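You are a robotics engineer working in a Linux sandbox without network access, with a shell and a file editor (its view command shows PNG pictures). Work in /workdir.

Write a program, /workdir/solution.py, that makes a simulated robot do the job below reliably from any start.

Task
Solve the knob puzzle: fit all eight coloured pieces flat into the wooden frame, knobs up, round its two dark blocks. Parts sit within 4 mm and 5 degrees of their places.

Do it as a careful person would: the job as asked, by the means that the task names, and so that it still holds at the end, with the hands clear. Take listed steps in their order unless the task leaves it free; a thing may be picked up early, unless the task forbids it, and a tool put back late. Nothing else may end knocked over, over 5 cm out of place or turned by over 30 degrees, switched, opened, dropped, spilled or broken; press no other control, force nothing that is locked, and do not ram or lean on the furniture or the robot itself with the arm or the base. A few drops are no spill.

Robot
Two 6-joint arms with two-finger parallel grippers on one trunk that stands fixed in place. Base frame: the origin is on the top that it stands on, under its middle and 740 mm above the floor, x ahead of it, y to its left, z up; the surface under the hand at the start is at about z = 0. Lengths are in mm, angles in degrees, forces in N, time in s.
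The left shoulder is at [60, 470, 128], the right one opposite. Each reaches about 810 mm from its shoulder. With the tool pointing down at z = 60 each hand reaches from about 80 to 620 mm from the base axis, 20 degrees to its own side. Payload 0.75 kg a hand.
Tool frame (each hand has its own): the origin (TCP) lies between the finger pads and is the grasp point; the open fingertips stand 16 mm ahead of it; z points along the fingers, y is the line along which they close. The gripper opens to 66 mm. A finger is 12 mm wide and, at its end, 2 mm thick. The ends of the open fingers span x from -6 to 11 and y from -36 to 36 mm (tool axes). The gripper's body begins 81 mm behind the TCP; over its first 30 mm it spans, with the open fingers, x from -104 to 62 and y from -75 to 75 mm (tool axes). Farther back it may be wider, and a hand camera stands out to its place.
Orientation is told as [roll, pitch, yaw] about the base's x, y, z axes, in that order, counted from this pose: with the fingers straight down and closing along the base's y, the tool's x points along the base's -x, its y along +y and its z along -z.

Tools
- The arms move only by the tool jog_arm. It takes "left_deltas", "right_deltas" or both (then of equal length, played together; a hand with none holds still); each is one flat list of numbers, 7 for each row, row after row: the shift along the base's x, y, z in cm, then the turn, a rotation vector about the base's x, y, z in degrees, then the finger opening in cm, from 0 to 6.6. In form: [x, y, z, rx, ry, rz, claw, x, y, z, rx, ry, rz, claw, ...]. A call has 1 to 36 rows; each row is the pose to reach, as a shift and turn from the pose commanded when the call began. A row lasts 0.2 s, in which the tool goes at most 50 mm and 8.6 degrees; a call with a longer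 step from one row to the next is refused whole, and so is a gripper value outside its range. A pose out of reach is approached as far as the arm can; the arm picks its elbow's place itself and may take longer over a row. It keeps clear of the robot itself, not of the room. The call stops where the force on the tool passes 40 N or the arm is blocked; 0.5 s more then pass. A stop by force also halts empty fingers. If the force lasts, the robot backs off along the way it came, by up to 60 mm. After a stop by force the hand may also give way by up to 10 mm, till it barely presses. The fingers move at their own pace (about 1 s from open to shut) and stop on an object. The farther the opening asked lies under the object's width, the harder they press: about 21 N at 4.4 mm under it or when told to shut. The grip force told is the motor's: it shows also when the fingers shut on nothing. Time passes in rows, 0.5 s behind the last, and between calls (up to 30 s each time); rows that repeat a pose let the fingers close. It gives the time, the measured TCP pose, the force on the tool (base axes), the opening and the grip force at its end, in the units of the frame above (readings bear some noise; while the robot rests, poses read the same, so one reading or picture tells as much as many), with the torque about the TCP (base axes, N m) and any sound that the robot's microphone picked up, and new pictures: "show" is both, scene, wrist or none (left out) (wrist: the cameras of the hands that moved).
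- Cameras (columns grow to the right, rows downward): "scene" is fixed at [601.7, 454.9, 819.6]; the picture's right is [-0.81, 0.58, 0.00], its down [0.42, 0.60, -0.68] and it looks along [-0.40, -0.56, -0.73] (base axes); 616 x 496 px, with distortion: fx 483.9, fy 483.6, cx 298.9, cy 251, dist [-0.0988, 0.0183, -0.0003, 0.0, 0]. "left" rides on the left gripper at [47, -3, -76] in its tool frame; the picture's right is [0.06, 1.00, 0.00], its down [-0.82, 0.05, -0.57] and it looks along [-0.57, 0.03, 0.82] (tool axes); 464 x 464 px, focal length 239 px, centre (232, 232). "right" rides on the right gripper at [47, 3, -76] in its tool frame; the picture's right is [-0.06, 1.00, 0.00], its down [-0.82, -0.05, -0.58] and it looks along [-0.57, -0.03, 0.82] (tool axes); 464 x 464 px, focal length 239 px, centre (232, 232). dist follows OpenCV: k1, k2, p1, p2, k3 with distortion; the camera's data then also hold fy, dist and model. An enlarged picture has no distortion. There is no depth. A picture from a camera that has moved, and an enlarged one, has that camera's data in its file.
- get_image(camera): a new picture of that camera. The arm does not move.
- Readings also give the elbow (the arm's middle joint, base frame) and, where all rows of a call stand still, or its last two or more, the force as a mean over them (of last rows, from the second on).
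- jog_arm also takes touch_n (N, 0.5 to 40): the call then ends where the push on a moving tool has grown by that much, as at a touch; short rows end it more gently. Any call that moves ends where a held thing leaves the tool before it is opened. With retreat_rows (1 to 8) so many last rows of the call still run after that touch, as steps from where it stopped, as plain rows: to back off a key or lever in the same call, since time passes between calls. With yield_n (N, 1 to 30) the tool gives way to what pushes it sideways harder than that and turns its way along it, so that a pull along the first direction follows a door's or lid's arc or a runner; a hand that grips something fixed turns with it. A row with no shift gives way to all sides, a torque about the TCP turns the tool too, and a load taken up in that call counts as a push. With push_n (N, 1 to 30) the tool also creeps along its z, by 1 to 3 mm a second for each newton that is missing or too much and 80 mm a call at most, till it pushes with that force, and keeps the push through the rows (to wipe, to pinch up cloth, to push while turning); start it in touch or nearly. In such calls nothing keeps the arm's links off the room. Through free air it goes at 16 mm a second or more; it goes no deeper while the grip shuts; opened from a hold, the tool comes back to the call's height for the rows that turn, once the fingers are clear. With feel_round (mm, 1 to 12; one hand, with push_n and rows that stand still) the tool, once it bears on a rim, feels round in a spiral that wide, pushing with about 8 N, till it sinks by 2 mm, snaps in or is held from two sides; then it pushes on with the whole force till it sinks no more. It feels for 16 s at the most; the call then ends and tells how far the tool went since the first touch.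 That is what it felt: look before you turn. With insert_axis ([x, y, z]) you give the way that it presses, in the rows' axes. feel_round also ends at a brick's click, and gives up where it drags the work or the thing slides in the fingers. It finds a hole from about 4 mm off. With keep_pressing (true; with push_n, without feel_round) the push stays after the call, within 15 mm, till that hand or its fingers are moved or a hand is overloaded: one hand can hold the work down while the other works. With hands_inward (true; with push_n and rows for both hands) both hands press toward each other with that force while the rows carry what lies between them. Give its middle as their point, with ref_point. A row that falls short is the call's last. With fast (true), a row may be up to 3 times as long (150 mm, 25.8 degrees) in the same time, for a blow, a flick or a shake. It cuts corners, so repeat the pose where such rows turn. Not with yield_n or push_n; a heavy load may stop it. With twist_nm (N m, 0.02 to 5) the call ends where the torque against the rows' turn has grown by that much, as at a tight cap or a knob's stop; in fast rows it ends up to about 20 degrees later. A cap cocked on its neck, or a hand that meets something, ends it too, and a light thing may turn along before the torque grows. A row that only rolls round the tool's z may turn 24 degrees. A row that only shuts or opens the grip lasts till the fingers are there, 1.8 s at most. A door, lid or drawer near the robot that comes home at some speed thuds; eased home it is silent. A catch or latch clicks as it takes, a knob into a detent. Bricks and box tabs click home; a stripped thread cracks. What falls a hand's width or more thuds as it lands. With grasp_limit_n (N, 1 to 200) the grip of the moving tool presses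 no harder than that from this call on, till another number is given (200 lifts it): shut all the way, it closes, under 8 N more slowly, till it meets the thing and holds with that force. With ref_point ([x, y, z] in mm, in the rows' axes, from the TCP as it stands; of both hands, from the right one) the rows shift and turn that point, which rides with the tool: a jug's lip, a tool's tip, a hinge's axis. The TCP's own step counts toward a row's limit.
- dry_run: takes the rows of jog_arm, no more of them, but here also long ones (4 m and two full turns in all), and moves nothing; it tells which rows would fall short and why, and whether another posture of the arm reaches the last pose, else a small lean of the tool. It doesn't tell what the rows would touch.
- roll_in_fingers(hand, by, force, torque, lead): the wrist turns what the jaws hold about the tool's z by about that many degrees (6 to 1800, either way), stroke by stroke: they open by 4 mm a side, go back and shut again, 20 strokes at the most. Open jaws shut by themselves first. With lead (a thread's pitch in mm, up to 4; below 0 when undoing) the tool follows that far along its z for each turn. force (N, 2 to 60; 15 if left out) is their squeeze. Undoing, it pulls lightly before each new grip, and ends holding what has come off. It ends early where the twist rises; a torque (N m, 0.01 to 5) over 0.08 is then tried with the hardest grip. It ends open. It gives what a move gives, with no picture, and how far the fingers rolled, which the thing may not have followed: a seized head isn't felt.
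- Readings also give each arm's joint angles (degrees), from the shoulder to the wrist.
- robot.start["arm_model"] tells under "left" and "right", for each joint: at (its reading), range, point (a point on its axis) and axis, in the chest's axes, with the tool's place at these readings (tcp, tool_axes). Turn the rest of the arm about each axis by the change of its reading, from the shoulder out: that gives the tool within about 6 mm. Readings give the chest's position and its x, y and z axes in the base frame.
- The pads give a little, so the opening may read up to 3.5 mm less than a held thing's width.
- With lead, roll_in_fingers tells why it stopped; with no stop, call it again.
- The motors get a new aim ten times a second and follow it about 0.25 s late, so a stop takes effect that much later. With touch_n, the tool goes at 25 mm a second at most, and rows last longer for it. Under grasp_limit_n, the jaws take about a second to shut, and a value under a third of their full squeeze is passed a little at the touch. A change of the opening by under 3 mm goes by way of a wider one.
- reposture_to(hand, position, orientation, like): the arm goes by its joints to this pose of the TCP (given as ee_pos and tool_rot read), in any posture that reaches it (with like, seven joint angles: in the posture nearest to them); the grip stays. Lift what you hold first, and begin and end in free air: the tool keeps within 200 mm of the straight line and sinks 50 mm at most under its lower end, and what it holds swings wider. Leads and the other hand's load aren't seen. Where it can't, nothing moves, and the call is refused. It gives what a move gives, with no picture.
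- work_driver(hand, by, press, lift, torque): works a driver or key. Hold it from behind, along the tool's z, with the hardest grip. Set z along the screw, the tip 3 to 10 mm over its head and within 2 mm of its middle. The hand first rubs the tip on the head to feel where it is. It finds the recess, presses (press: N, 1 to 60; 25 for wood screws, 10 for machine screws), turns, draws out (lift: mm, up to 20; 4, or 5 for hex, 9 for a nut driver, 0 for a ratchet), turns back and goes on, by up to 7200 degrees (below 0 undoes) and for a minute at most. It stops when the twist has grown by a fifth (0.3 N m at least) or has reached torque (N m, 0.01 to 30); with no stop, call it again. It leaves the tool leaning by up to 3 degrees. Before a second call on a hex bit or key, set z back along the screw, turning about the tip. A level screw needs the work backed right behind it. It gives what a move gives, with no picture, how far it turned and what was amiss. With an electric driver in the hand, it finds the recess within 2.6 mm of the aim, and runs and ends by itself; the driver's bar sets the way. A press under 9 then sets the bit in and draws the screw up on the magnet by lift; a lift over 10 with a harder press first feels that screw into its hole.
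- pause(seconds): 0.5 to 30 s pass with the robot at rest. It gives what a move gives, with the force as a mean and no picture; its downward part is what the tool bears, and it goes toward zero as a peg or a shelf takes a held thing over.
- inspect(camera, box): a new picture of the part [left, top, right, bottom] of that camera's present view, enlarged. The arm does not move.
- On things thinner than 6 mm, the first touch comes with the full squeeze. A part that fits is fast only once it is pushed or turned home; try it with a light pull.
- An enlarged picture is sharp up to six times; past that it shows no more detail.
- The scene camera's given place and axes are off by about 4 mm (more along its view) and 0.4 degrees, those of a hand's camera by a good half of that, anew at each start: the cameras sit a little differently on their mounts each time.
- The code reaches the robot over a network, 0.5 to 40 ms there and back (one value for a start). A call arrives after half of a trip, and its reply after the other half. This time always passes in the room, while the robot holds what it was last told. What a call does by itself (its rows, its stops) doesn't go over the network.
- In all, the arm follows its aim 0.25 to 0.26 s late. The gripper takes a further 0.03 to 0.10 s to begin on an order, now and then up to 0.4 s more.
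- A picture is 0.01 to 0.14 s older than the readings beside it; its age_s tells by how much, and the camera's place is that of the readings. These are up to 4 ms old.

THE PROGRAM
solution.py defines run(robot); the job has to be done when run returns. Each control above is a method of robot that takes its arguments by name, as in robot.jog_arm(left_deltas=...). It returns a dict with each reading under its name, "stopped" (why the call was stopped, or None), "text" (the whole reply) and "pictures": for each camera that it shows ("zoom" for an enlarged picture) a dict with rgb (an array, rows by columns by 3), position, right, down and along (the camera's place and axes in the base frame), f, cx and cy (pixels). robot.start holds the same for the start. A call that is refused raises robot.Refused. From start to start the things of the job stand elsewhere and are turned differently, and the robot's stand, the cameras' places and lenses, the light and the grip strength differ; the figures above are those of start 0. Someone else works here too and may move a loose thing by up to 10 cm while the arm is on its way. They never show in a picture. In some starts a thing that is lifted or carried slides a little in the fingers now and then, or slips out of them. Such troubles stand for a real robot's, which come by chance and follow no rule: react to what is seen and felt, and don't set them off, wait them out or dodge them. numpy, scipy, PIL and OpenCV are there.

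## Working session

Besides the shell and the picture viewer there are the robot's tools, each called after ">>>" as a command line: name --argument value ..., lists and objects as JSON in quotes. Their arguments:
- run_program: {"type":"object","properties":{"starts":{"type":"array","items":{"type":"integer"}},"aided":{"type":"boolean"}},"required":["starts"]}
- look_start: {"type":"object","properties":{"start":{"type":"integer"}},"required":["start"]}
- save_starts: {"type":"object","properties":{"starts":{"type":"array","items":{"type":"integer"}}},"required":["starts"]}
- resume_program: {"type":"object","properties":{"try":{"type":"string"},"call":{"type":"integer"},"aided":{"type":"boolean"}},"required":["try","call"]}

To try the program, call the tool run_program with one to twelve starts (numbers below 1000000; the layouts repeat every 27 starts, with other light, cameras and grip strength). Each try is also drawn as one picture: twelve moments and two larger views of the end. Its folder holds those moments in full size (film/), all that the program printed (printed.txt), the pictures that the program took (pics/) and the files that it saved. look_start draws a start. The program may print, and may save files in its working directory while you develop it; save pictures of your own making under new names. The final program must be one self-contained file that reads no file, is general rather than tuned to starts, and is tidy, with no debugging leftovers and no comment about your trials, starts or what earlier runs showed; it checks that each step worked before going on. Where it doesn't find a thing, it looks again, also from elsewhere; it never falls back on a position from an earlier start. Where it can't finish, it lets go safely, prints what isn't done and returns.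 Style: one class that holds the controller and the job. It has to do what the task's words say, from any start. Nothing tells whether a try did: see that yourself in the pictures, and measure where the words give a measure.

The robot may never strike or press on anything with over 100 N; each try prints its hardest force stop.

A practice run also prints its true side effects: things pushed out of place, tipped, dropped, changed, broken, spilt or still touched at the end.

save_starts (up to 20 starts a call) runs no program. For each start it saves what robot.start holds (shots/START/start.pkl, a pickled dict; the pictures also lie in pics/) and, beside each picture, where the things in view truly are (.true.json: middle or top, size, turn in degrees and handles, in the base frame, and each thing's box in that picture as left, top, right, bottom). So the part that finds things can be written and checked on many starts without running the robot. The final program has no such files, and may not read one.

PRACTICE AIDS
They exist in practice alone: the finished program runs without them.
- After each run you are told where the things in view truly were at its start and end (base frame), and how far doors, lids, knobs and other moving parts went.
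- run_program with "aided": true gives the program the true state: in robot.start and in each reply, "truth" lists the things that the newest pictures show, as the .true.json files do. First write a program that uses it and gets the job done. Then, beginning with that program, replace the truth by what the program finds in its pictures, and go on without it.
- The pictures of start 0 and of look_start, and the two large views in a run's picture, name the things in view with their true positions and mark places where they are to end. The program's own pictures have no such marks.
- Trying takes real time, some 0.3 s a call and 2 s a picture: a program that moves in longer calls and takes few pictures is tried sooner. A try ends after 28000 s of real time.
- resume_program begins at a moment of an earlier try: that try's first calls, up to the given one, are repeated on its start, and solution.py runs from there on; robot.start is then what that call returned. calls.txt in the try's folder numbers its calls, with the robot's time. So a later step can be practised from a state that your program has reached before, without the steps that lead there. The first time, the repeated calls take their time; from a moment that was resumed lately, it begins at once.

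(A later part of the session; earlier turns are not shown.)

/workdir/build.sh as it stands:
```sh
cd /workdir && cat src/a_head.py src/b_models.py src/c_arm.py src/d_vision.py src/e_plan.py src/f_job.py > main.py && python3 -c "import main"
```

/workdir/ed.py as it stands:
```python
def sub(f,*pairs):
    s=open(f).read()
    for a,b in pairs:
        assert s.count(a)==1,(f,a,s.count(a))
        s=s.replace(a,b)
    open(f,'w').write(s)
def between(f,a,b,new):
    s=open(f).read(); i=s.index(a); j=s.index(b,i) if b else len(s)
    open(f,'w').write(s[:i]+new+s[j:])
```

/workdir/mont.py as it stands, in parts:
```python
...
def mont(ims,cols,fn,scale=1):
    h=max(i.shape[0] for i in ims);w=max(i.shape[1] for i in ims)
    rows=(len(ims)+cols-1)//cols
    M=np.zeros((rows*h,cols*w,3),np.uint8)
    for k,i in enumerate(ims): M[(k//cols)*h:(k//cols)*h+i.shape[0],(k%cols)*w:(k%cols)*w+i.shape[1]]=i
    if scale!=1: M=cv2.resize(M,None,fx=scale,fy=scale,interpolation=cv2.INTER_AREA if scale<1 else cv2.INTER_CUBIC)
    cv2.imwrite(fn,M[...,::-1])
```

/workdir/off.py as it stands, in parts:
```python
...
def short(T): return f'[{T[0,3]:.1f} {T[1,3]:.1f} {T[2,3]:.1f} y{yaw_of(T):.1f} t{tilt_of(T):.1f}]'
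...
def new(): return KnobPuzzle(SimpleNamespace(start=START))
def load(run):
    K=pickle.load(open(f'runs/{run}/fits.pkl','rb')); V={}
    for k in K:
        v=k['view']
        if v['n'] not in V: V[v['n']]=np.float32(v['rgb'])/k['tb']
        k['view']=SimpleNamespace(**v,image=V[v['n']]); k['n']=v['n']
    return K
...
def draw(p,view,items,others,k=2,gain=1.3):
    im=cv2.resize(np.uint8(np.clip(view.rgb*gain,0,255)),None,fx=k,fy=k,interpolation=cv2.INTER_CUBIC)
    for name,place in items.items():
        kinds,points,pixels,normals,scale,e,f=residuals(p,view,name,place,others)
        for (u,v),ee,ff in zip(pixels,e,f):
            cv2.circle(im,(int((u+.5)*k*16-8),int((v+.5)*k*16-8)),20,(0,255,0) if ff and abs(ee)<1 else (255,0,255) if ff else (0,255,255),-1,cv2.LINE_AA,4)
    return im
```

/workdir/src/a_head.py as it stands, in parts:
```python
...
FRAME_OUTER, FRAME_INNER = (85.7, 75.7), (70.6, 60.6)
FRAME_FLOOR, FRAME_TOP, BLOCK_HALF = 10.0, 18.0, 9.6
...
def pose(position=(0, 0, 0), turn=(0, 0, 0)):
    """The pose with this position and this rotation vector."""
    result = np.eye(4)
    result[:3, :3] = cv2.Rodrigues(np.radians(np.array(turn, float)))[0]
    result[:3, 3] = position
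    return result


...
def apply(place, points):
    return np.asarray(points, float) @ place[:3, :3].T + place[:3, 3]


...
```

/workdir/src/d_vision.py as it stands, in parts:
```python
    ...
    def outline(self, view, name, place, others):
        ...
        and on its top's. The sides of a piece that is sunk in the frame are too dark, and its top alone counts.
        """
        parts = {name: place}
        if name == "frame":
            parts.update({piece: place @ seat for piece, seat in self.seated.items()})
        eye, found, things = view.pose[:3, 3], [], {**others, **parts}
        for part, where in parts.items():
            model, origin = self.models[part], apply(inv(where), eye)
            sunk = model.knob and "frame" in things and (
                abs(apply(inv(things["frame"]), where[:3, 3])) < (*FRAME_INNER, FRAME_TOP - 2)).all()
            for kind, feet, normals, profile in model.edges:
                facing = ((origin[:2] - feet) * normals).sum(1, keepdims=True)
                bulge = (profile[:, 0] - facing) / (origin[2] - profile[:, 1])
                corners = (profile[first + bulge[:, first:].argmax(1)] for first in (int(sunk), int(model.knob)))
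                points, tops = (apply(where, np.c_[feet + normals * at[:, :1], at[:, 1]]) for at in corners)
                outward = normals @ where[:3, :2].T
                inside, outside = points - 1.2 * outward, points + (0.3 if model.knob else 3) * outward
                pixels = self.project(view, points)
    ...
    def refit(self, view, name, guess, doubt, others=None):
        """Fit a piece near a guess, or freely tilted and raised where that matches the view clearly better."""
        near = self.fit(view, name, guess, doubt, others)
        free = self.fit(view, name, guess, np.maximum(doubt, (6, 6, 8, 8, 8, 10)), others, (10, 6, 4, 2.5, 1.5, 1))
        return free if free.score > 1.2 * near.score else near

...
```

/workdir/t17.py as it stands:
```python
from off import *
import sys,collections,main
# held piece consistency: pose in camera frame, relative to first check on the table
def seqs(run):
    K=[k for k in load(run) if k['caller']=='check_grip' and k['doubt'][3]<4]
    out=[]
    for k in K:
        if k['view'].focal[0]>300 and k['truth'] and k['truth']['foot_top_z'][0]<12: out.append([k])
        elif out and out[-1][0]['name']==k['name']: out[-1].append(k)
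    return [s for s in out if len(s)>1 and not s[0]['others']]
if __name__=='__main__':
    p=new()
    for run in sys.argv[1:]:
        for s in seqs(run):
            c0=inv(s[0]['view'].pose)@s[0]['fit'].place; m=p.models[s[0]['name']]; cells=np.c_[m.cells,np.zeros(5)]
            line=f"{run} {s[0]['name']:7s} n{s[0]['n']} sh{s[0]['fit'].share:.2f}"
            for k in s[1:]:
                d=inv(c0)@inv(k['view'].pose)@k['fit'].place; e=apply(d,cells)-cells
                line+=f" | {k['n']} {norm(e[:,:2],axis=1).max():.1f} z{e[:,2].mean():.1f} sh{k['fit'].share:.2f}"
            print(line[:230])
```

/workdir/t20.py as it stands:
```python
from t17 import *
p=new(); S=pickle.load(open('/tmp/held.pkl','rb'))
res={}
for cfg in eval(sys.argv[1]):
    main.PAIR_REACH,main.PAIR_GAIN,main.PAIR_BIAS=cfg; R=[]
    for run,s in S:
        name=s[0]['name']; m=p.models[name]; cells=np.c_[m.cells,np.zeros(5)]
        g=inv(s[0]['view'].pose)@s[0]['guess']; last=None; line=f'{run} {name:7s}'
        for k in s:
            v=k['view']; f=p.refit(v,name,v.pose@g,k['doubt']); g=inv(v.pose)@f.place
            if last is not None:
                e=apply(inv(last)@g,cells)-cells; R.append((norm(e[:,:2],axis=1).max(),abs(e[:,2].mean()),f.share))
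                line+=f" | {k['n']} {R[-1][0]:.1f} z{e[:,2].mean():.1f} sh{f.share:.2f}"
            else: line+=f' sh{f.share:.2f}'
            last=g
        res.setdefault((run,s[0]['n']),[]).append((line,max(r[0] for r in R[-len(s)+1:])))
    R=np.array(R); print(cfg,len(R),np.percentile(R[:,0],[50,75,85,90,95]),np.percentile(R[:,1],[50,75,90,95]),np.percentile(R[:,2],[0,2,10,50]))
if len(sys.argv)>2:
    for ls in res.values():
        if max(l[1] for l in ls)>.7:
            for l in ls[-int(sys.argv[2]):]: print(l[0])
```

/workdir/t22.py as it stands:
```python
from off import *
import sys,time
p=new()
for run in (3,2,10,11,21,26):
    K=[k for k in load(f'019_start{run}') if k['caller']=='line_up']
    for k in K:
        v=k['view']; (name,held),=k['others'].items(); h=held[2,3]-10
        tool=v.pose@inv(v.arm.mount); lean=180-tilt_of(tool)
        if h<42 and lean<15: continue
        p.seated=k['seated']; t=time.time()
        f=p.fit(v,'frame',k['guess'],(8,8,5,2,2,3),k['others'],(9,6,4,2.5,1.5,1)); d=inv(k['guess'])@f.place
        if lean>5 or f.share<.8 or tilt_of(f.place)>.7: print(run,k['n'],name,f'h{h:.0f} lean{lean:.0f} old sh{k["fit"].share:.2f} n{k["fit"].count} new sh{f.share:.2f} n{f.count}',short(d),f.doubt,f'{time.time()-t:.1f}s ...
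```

```bash
cd /workdir && python3 - <<'EOF'
from ed import *
sub('src/d_vision.py',('''            sunk = model.knob and "frame" in things and (
                abs(apply(inv(things["frame"]), where[:3, 3])) < (*FRAME_INNER, FRAME_TOP - 2)).all()''','''            sunk = model.knob and "frame" in things and all(
                abs(apply(inv(things["frame"]), where[:3, 3])) < (*FRAME_INNER, FRAME_TOP - 2))'''))
EOF
sh build.sh; python3 t20.py "[(0,0,0)]" 1; python3 t22.py
```

```text
(0, 0, 0) 174 [0.17 0.27 0.43 0.64 0.95] [0.09 0.18 0.33 0.41] [0.55 0.83 0.89 0.98]
3 purple  sh1.00 | 286 0.7 z-0.2 sh0.97 | 290 0.2 z-0.1 sh1.00 | 294 0.2 z0.2 sh1.00 | 304 0.1 z0.3 sh0.98 | 314 0.2 z-0.1 sh1.00
2 purple  sh0.96 | 691 1.0 z-0.3 sh0.85 | 694 0.9 z0.3 sh0.94 | 697 0.2 z0.3 sh1.00
10 pink    sh1.00 | 107 0.3 z-0.2 sh1.00 | 111 0.2 z0.0 sh1.00 | 115 0.2 z-0.2 sh0.95 | 122 0.6 z-0.1 sh1.00 | 131 0.7 z0.0 sh0.89 | 161 0.4 z0.2 sh0.91
10 white   sh0.91 | 547 0.2 z-0.0 sh0.93 | 551 0.1 z-0.0 sh0.99 | 554 0.1 z-0.0 sh0.93 | 563 0.8 z0.9 sh0.93
11 purple  sh0.98 | 256 4.8 z-4.0 sh0.92 | 260 0.2 z-0.0 sh0.95 | 264 0.1 z-0.0 sh0.98 | 274 1.7 z-0.2 sh0.89
11 red     sh1.00 | 321 5.0 z-11.3 sh0.67 | 325 0.7 z-0.0 sh0.67 | 329 0.7 z0.0 sh0.55
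11 green   sh1.00 | 557 2.6 z-0.0 sh0.95 | 561 0.0 z-0.1 sh0.95 | 565 0.1 z0.0 sh0.98
21 red     sh0.95 | 46 1.4 z-0.7 sh0.85 | 50 0.3 z-0.3 sh0.85 | 53 0.3 z-0.2 sh0.98
21 yellow  sh0.96 | 149 0.9 z0.0 sh0.98 | 152 0.0 z-0.1 sh0.98 | 155 0.1 z0.0 sh1.00
21 purple  sh1.00 | 305 1.9 z-0.0 sh1.00 | 308 0.2 z0.0 sh0.94 | 311 0.2 z0.2 sh0.98
26 red     sh1.00 | 45 2.1 z0.0 sh1.00 | 48 0.1 z0.0 sh1.00 | 51 0.0 z-0.0 sh1.00 | 60 0.2 z0.1 sh1.00
26 pink    sh0.98 | 106 0.8 z-0.3 sh0.94 | 109 0.1 z-0.3 sh0.98 | 112 0.5 z0.1 sh0.96
26 green   sh1.00 | 534 2.0 z-0.6 sh0.93 | 538 0.1 z-0.2 sh0.97 | 541 0.1 z-0.1 sh1.00
3 233 orange h48 lean10 old sh0.96 n262 new sh0.89 n255 [1.2 -0.6 -2.1 y0.1 t0.3] [0.08 0.09 0.14 0.31 0.19 0.08] 0.4s
3 286 purple h47 lean11 old sh0.77 n181 new sh0.83 n223 [-2.3 -0.2 -0.0 y0.3 t0.8] [0.15 0.07 0.2  0.24 0.31 0.13] 0.4s
3 360 red h51 lean27 old sh0.27 n76 new sh0.91 n221 [-10.0 -0.4 3.0 y2.0 t1.9] [0.13 0.19 0.42 0.33 0.31 0.17] 0.3s
3 427 pink h49 lean20 old sh0.79 n195 new sh0.90 n243 [-8.2 -1.6 4.4 y2.0 t1.9] [0.12 0.15 0.42 0.41 0.35 0.16] 0.5s
3 431 pink h45 lean20 old sh0.75 n198 new sh0.87 n254 [0.0 -1.5 2.1 y0.8 t2.2] [0.12 0.14 0.37 0.38 0.32 0.15] 0.5s
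3 435 pink h22 lean20 old sh0.77 n180 new sh0.84 n207 [0.1 -1.8 1.8 y0.9 t2.1] [0.12 0.12 0.3  0.29 0.27 0.14] 0.5s
3 446 pink h24 lean20 old sh0.72 n172 new sh0.83 n201 [-0.9 -1.6 3.0 y0.2 t1.6] [0.12 0.15 0.39 0.35 0.27 0.14] 0.5s
3 490 orange h48 lean1 old sh0.94 n198 new sh0.90 n226 [0.4 -1.0 -1.0 y0.1 t0.8] [0.12 0.07 0.19 0.26 0.3  0.1 ] 0.1s
3 541 white h48 lean10 old sh0.89 n266 new sh0.90 n342 [-1.3 0.1 -0.7 y0.2 t0.3] [0.08 0.07 0.15 0.23 0.2  0.08] 0.7s
3 595 green h52 lean10 old sh0.85 n218 new sh0.96 n269 [0.3 -2.3 -1.6 y0.6 t0.8] [0.08 0.12 0.28 0.29 0.27 0.11] 0.1s
2 102 pink h43 lean1 old sh0.88 n154 new sh0.80 n147 [-0.6 -0.1 0.1 y-0.3 t0.6] [0.14 0.13 0.2  0.32 0.31 0.13] 0.2s
2 154 yellow h51 lean0 old sh1.00 n144 new sh1.00 n145 [-1.2 2.1 -0.7 y-0.6 t0.9] [0.28 0.21 1.4  1.59 1.51 0.17] 0.0s
2 157 yellow h44 lean0 old sh0.99 n145 new sh1.00 n145 [-0.1 0.2 -1.1 y-0.1 t1.1] [0.25 0.2  1.29 1.51 1.35 0.16] 0.1s
2 375 red h43 lean0 old sh0.75 n187 new sh0.79 n221 [-0.0 -0.0 0.2 y0.1 t0.2] [0.09 0.14 0.27 0.44 0.29 0.08] 0.7s
2 541 orange h49 lean6 old sh0.72 n164 new sh0.78 n193 [-1.0 -2.2 1.9 y-0.8 t1.3] [0.08 0.11 0.19 0.4  0.2  0.09] 0.6s
2 545 orange h44 lean2 old sh0.66 n150 new sh0.76 n185 [0.6 1.3 -0.6 y0.1 t1.0] [0.09 0.1  0.19 0.38 0.18 0.1 ] 0.6s
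2 594 green h50 lean0 old sh0.66 n161 new sh0.75 n196 [-1.2 -1.4 0.7 y-0.9 t0.7] [0.07 0.16 0.16 0.34 0.16 0.12] 0.6s
2 597 green h43 lean0 old sh0.63 n147 new sh0.77 n189 [0.2 -0.3 0.2 y0.1 t1.0] [0.07 0.17 0.18 0.31 0.16 0.15] 0.5s
2 691 purple h51 lean0 old sh0.58 n149 new sh0.67 n229 [-0.7 -1.4 -0.0 y-0.6 t0.6] [0.17 0.13 0.3  0.31 0.39 0.1 ] 0.7s
2 694 purple h44 lean0 old sh0.68 n163 new sh0.73 n239 [-0.3 0.1 0.3 y0.0 t0.4] [0.09 0.11 0.18 0.26 0.26 0.09] 0.7s
2 822 orange h46 lean0 old sh0.65 n121 new sh0.90 n250 [3.9 -6.4 5.6 y0.1 t1.4] [0.11 0.1  0.19 0.34 0.23 0.08] 0.8s
2 826 orange h43 lean0 old sh0.62 n139 new sh0.93 n295 [-0.4 0.3 -0.7 y-0.0 t1.4] [0.09 0.07 0.14 0.27 0.19 0.08] 0.1s
10 48 red h41 lean20 old sh0.97 n116 new sh1.00 n121 [2.6 4.0 -4.1 y1.4 t0.6] [0.1  0.28 0.29 0.75 0.71 0.21] 0.0s
10 52 red h32 lean20 old sh0.97 n113 new sh1.00 n117 [-0.2 0.4 -1.1 y0.5 t0.6] [0.1  0.31 0.28 0.79 0.69 0.21] 0.0s
10 56 red h10 lean20 old sh1.00 n89 new sh1.00 n89 [-0.7 -0.1 -0.5 y0.6 t0.1] [0.37 0.59 1.63 1.63 1.52 0.42] 0.0s
10 107 pink h40 lean20 old sh0.72 n159 new sh0.88 n193 [9.1 -3.5 6.9 y1.9 t1.8] [0.13 0.1  0.32 0.34 0.23 0.1 ] 0.2s
10 111 pink h40 lean20 old sh0.88 n157 new sh0.90 n154 [-0.9 0.7 -0.0 y0.3 t1.9] [0.13 0.12 0.37 0.44 0.3  0.12] 0.0s
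10 115 pink h19 lean20 old sh0.80 n126 new sh0.88 n146 [-0.0 -0.6 -0.9 y1.1 t2.2] [0.17 0.21 0.41 0.49 0.53 0.23] 0.2s
10 122 pink h20 lean20 old sh0.86 n138 new sh0.91 n146 [0.1 -0.5 -1.1 y0.9 t2.3] [0.17 0.22 0.38 0.53 0.56 0.24] 0.0s
10 131 pink h20 lean20 old sh0.75 n117 new sh0.90 n145 [0.3 0.0 -0.4 y0.2 t2.1] [0.11 0.23 0.35 0.69 0.65 0.25] 0.2s
10 210 yellow h44 lean10 old sh0.80 n128 new sh0.81 n137 [2.2 -0.0 -2.5 y2.6 t0.7] [0.13 0.14 0.24 0.28 0.39 0.18] 0.2s
10 282 blue h52 lean10 old sh0.86 n189 new sh0.95 n208 [-0.2 3.7 -5.2 y3.1 t0.5] [0.08 0.14 0.24 0.31 0.27 0.11] 0.0s
10 383 purple h40 lean28 old sh0.32 n82 new sh0.86 n289 [-6.3 11.4 -9.7 y3.1 t1.6] [0.15 0.11 0.29 0.19 0.19 0.1 ] 0.4s
10 452 green h46 lean10 old sh0.88 n223 new sh0.99 n289 [-0.4 3.6 -2.6 y2.2 t0.7] [0.11 0.11 0.34 0.21 0.26 0.11] 0.1s
10 547 white h44 lean0 old sh0.87 n229 new sh0.95 n288 [-1.1 -1.1 3.8 y0.9 t1.1] [0.1  0.08 0.17 0.22 0.31 0.09] 0.1s
10 615 pink h43 lean20 old sh0.88 n159 new sh0.96 n185 [1.5 4.1 -5.3 y1.9 t1.0] [0.09 0.16 0.27 0.36 0.3  0.11] 0.1s
10 619 pink h30 lean20 old sh0.82 n145 new sh0.92 n167 [0.4 -0.3 -0.5 y0.4 t1.0] [0.08 0.25 0.26 0.47 0.25 0.12] 0.1s
10 623 pink h11 lean20 old sh0.82 n136 new sh0.92 n166 [0.3 0.1 -0.6 y0.6 t0.7] [0.08 0.26 0.31 0.4  0.3  0.13] 0.1s
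10 723 red h50 lean28 old sh1.00 n43 new sh0.98 n48 [6.7 5.2 0.1 y2.5 t0.4] [0.49 0.66 2.63 1.69 1.73 0.54] 0.1s
10 726 red h42 lean28 old sh0.83 n55 new sh0.90 n72 [-0.0 -0.4 -0.5 y0.6 t1.2] [0.38 0.53 2.19 1.47 1.57 0.42] 0.6s
10 729 red h23 lean28 old sh0.95 n58 new sh0.88 n67 [0.6 -0.3 -1.2 y0.4 t0.5] [0.36 0.49 2.27 1.5  1.64 0.39] 0.5s
11 45 pink h48 lean10 old sh0.82 n141 new sh0.82 n141 [-0.8 -0.2 -0.2 y-0.0 t0.3] [0.16 0.11 0.23 0.33 0.37 0.11] 0.2s
11 199 orange h46 lean10 old sh0.86 n158 new sh0.93 n181 [0.4 0.5 0.7 y0.2 t0.0] [0.16 0.11 0.28 0.3  0.24 0.09] 0.1s
11 260 purple h41 lean17 old sh0.85 n233 new sh0.85 n266 [1.5 1.1 -0.5 y0.3 t0.6] [0.11 0.08 0.17 0.27 0.33 0.09] 0.6s
11 264 purple h19 lean18 old sh0.85 n200 new sh0.84 n220 [0.1 -0.0 0.1 y0.0 t0.5] [0.1  0.07 0.18 0.22 0.31 0.09] 0.6s
11 274 purple h18 lean18 old sh0.68 n158 new sh0.73 n189 [0.3 0.0 0.2 y-0.5 t0.5] [0.12 0.09 0.19 0.26 0.33 0.09] 0.6s
11 321 red h49 lean28 old sh0.98 n124 new sh0.94 n130 [-1.8 -1.0 -1.4 y-0.1 t0.3] [0.22 0.12 0.4  0.66 0.39 0.11] 0.1s
11 325 red h39 lean28 old sh0.97 n113 new sh0.92 n116 [-0.1 0.3 -0.5 y-0.1 t0.3] [0.24 0.14 0.47 0.69 0.39 0.11] 0.1s
11 329 red h19 lean28 old sh0.99 n98 new sh0.99 n100 [-0.0 -0.1 0.1 y-0.0 t0.3] [0.21 0.17 0.68 1.   0.44 0.11] 0.1s
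11 465 blue h47 lean0 old sh0.79 n203 new sh0.74 n213 [-0.1 0.5 -0.3 y0.1 t0.9] [0.12 0.11 0.21 0.26 0.27 0.11] 0.8s
11 557 green h44 lean9 old sh0.84 n135 new sh0.89 n176 [-0.5 -0.4 0.2 y0.0 t0.3] [0.14 0.07 0.27 0.24 0.3  0.1 ] 0.8s
11 616 blue h43 lean0 old sh0.77 n258 new sh0.71 n284 [-3.4 -0.9 1.6 y-0.4 t1.1] [0.07 0.08 0.14 0.24 0.18 0.07] 1.0s
21 251 orange h49 lean1 old sh0.92 n204 new sh0.87 n209 [-0.3 -1.0 0.2 y-0.5 t0.7] [0.2  0.11 0.25 0.45 0.55 0.08] 0.6s
21 305 purple h49 lean0 old sh0.74 n180 new sh0.76 n274 [-0.3 -0.9 0.0 y-0.3 t0.6] [0.09 0.13 0.19 0.28 0.27 0.09] 0.7s
21 458 red h46 lean0 old sh0.77 n216 new sh0.80 n271 [0.2 0.8 0.6 y-0.2 t0.3] [0.12 0.11 0.28 0.25 0.34 0.08] 0.8s
21 552 white h50 lean0 old sh0.78 n247 new sh0.73 n271 [-0.2 -0.6 -0.6 y-0.1 t0.1] [0.07 0.1  0.15 0.26 0.2  0.08] 1.0s
26 45 red h52 lean20 old sh0.98 n161 new sh0.98 n160 [4.9 4.7 1.6 y-0.6 t0.6] [0.21 0.11 0.29 0.28 0.27 0.16] 0.0s
26 48 red h45 lean20 old sh0.99 n157 new sh0.97 n155 [0.2 -0.5 -0.5 y-0.2 t0.7] [0.16 0.09 0.22 0.27 0.24 0.1 ] 0.0s
26 51 red h25 lean20 old sh1.00 n98 new sh1.00 n98 [0.2 0.2 -0.6 y-0.2 t0.9] [0.14 0.13 0.33 0.53 0.45 0.15] 0.0s
26 60 red h25 lean19 old sh0.99 n99 new sh1.00 n102 [-0.0 -0.3 -0.4 y0.2 t0.9] [0.13 0.13 0.32 0.51 0.44 0.15] 0.0s
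26 106 pink h48 lean9 old sh0.89 n221 new sh0.96 n236 [1.4 5.5 0.6 y-0.4 t1.1] [0.09 0.08 0.18 0.22 0.22 0.08] 0.1s
26 109 pink h44 lean13 old sh0.88 n200 new sh0.94 n212 [-0.8 -0.2 0.1 y0.1 t1.1] [0.09 0.08 0.2  0.27 0.21 0.1 ] 0.1s
26 158 yellow h52 lean0 old sh0.96 n149 new sh0.96 n151 [0.2 -0.2 -1.5 y-0.6 t0.9] [0.25 0.25 1.42 1.44 1.57 0.15] 0.1s
26 161 yellow h43 lean0 old sh0.96 n147 new sh0.96 n149 [0.3 0.0 -1.3 y-0.1 t1.0] [0.25 0.23 1.33 1.51 1.49 0.16] 0.1s
26 208 blue h55 lean10 old sh0.80 n296 new sh0.75 n314 [-0.3 -2.1 -1.3 y-0.5 t0.5] [0.07 0.07 0.15 0.23 0.17 0.07] 0.5s
26 211 blue h43 lean19 old sh0.83 n284 new sh0.81 n329 [-0.8 -1.2 -0.3 y-0.3 t0.6] [0.08 0.08 0.16 0.21 0.15 0.08] 0.5s
26 214 blue h22 lean19 old sh0.81 n251 new sh0.80 n301 [0.3 0.4 -0.0 y-0.3 t0.5] [0.07 0.07 0.14 0.19 0.13 0.07] 0.4s
26 259 orange h51 lean0 old sh0.89 n240 new sh0.67 n231 [1.1 -0.8 1.2 y-0.5 t0.3] [0.11 0.09 0.24 0.21 0.21 0.08] 0.5s
26 262 orange h43 lean0 old sh0.86 n220 new sh0.68 n215 [-0.2 0.3 -0.0 y-0.0 t0.3] [0.12 0.08 0.23 0.2  0.21 0.08] 0.5s
26 395 purple h51 lean13 old sh0.89 n239 new sh0.86 n263 [0.3 -2.5 0.5 y-0.8 t0.4] [0.14 0.08 0.2  0.35 0.39 0.11] 0.6s
26 398 purple h42 lean20 old sh0.91 n274 new sh0.85 n279 [0.3 -2.4 -0.5 y-0.2 t0.7] [0.13 0.08 0.18 0.3  0.34 0.1 ] 0.6s
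26 482 white h51 lean10 old sh0.85 n273 new sh0.82 n315 [-0.0 0.3 1.1 y-0.5 t0.8] [0.13 0.07 0.2  0.24 0.24 0.08] 0.7s
26 485 white h45 lean10 old sh0.85 n252 new sh0.78 n262 [-0.1 0.1 0.1 y-0.1 t0.6] [0.12 0.07 0.19 0.26 0.2  0.07] 0.7s
26 534 green h52 lean27 old sh0.74 n207 new sh0.81 n284 [5.4 7.0 5.0 y-0.8 t2.3] [0.11 0.12 0.3  0.24 0.22 0.11] 0.9s
26 538 green h48 lean28 old sh0.64 n182 new sh0.80 n291 [0.2 0.0 -0.3 y0.1 t2.3] [0.1  0.18 0.35 0.24 0.25 0.15] 1.1s
26 541 green h26 lean28 old sh0.70 n199 new sh0.73 n266 [-0.3 -0.8 -0.2 y-0.7 t2.3] [0.08 0.11 0.24 0.16 0.22 0.1 ] 0.8s
26 609 orange h51 lean0 old sh0.71 n244 new sh0.81 n322 [0.3 7.0 1.0 y0.0 t1.3] [0.06 0.11 0.15 0.25 0.15 0.08] 0.9s
26 612 orange h44 lean1 old sh0.71 n228 new sh0.73 n262 [-0.2 -0.4 -0.5 y-0.2 t1.4] [0.06 0.1  0.15 0.27 0.14 0.08] 0.9s
26 677 blue h52 lean10 old sh0.72 n319 new sh0.67 n366 [-0.6 -0.2 -0.8 y-0.5 t0.6] [0.08 0.09 0.16 0.26 0.17 0.09] 1.0s
26 680 blue h44 lean10 old sh0.71 n308 new sh0.65 n324 [-0.3 0.4 -0.1 y-0.1 t0.5] [0.09 0.09 0.16 0.26 0.17 0.09] 1.0s
26 761 blue h52 lean10 old sh0.76 n312 new sh0.68 n334 [0.6 1.0 0.2 y-0.6 t0.4] [0.07 0.1  0.18 0.22 0.22 0.08] 1.1s
26 764 blue h45 lean10 old sh0.76 n297 new sh0.66 n307 [-0.2 -0.2 -0.0 y-0.2 t0.3] [0.07 0.09 0.17 0.21 0.22 0.08] 1.0s
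```

```bash
cd /workdir && cat > t23.py <<'EOF'
from t17 import *
p=new(); S=pickle.load(open('/tmp/held.pkl','rb')); ims=[]
s=[s for r,s in S if r==11 and s[0]['name']=='red'][0]
g=inv(s[0]['view'].pose)@s[0]['fit'].place; k=s[1]; v=k['view']
n=p.fit(v,'red',v.pose@g,k['doubt']); f=p.refit(v,'red',v.pose@g,k['doubt'])
for x in (n,f): print(short(inv(v.pose@g)@x.place),x.share,x.count,x.score); ims.append(draw(p,v,{'red':x.place},{},k=3)[300:920,400:1020])
K=[k for k in load('019_start26') if k['caller']=='line_up' and k['n'] in(680,262)]
for k in K:
    v=k['view']; p.seated=k['seated']; f=p.fit(v,'frame',k['guess'],(8,8,5,2,2,3),k['others'],(9,6,4,2.5,1.5,1))
    ims.append(cv2.resize(draw(p,v,{'frame':f.place},k['others'],k=3)[0:1000,200:1200],(620,620),interpolation=cv2.INTER_AREA))
mont(ims,2,'pics/m.png')
EOF
python3 t23.py
```

```text
[0.1 0.1 -0.0 y-0.1 t0.0] 0.8461538461538461 11 11.118303077363628
[-3.0 0.4 -11.4 y4.2 t7.9] 0.6666666666666666 16 14.69623849052766
```

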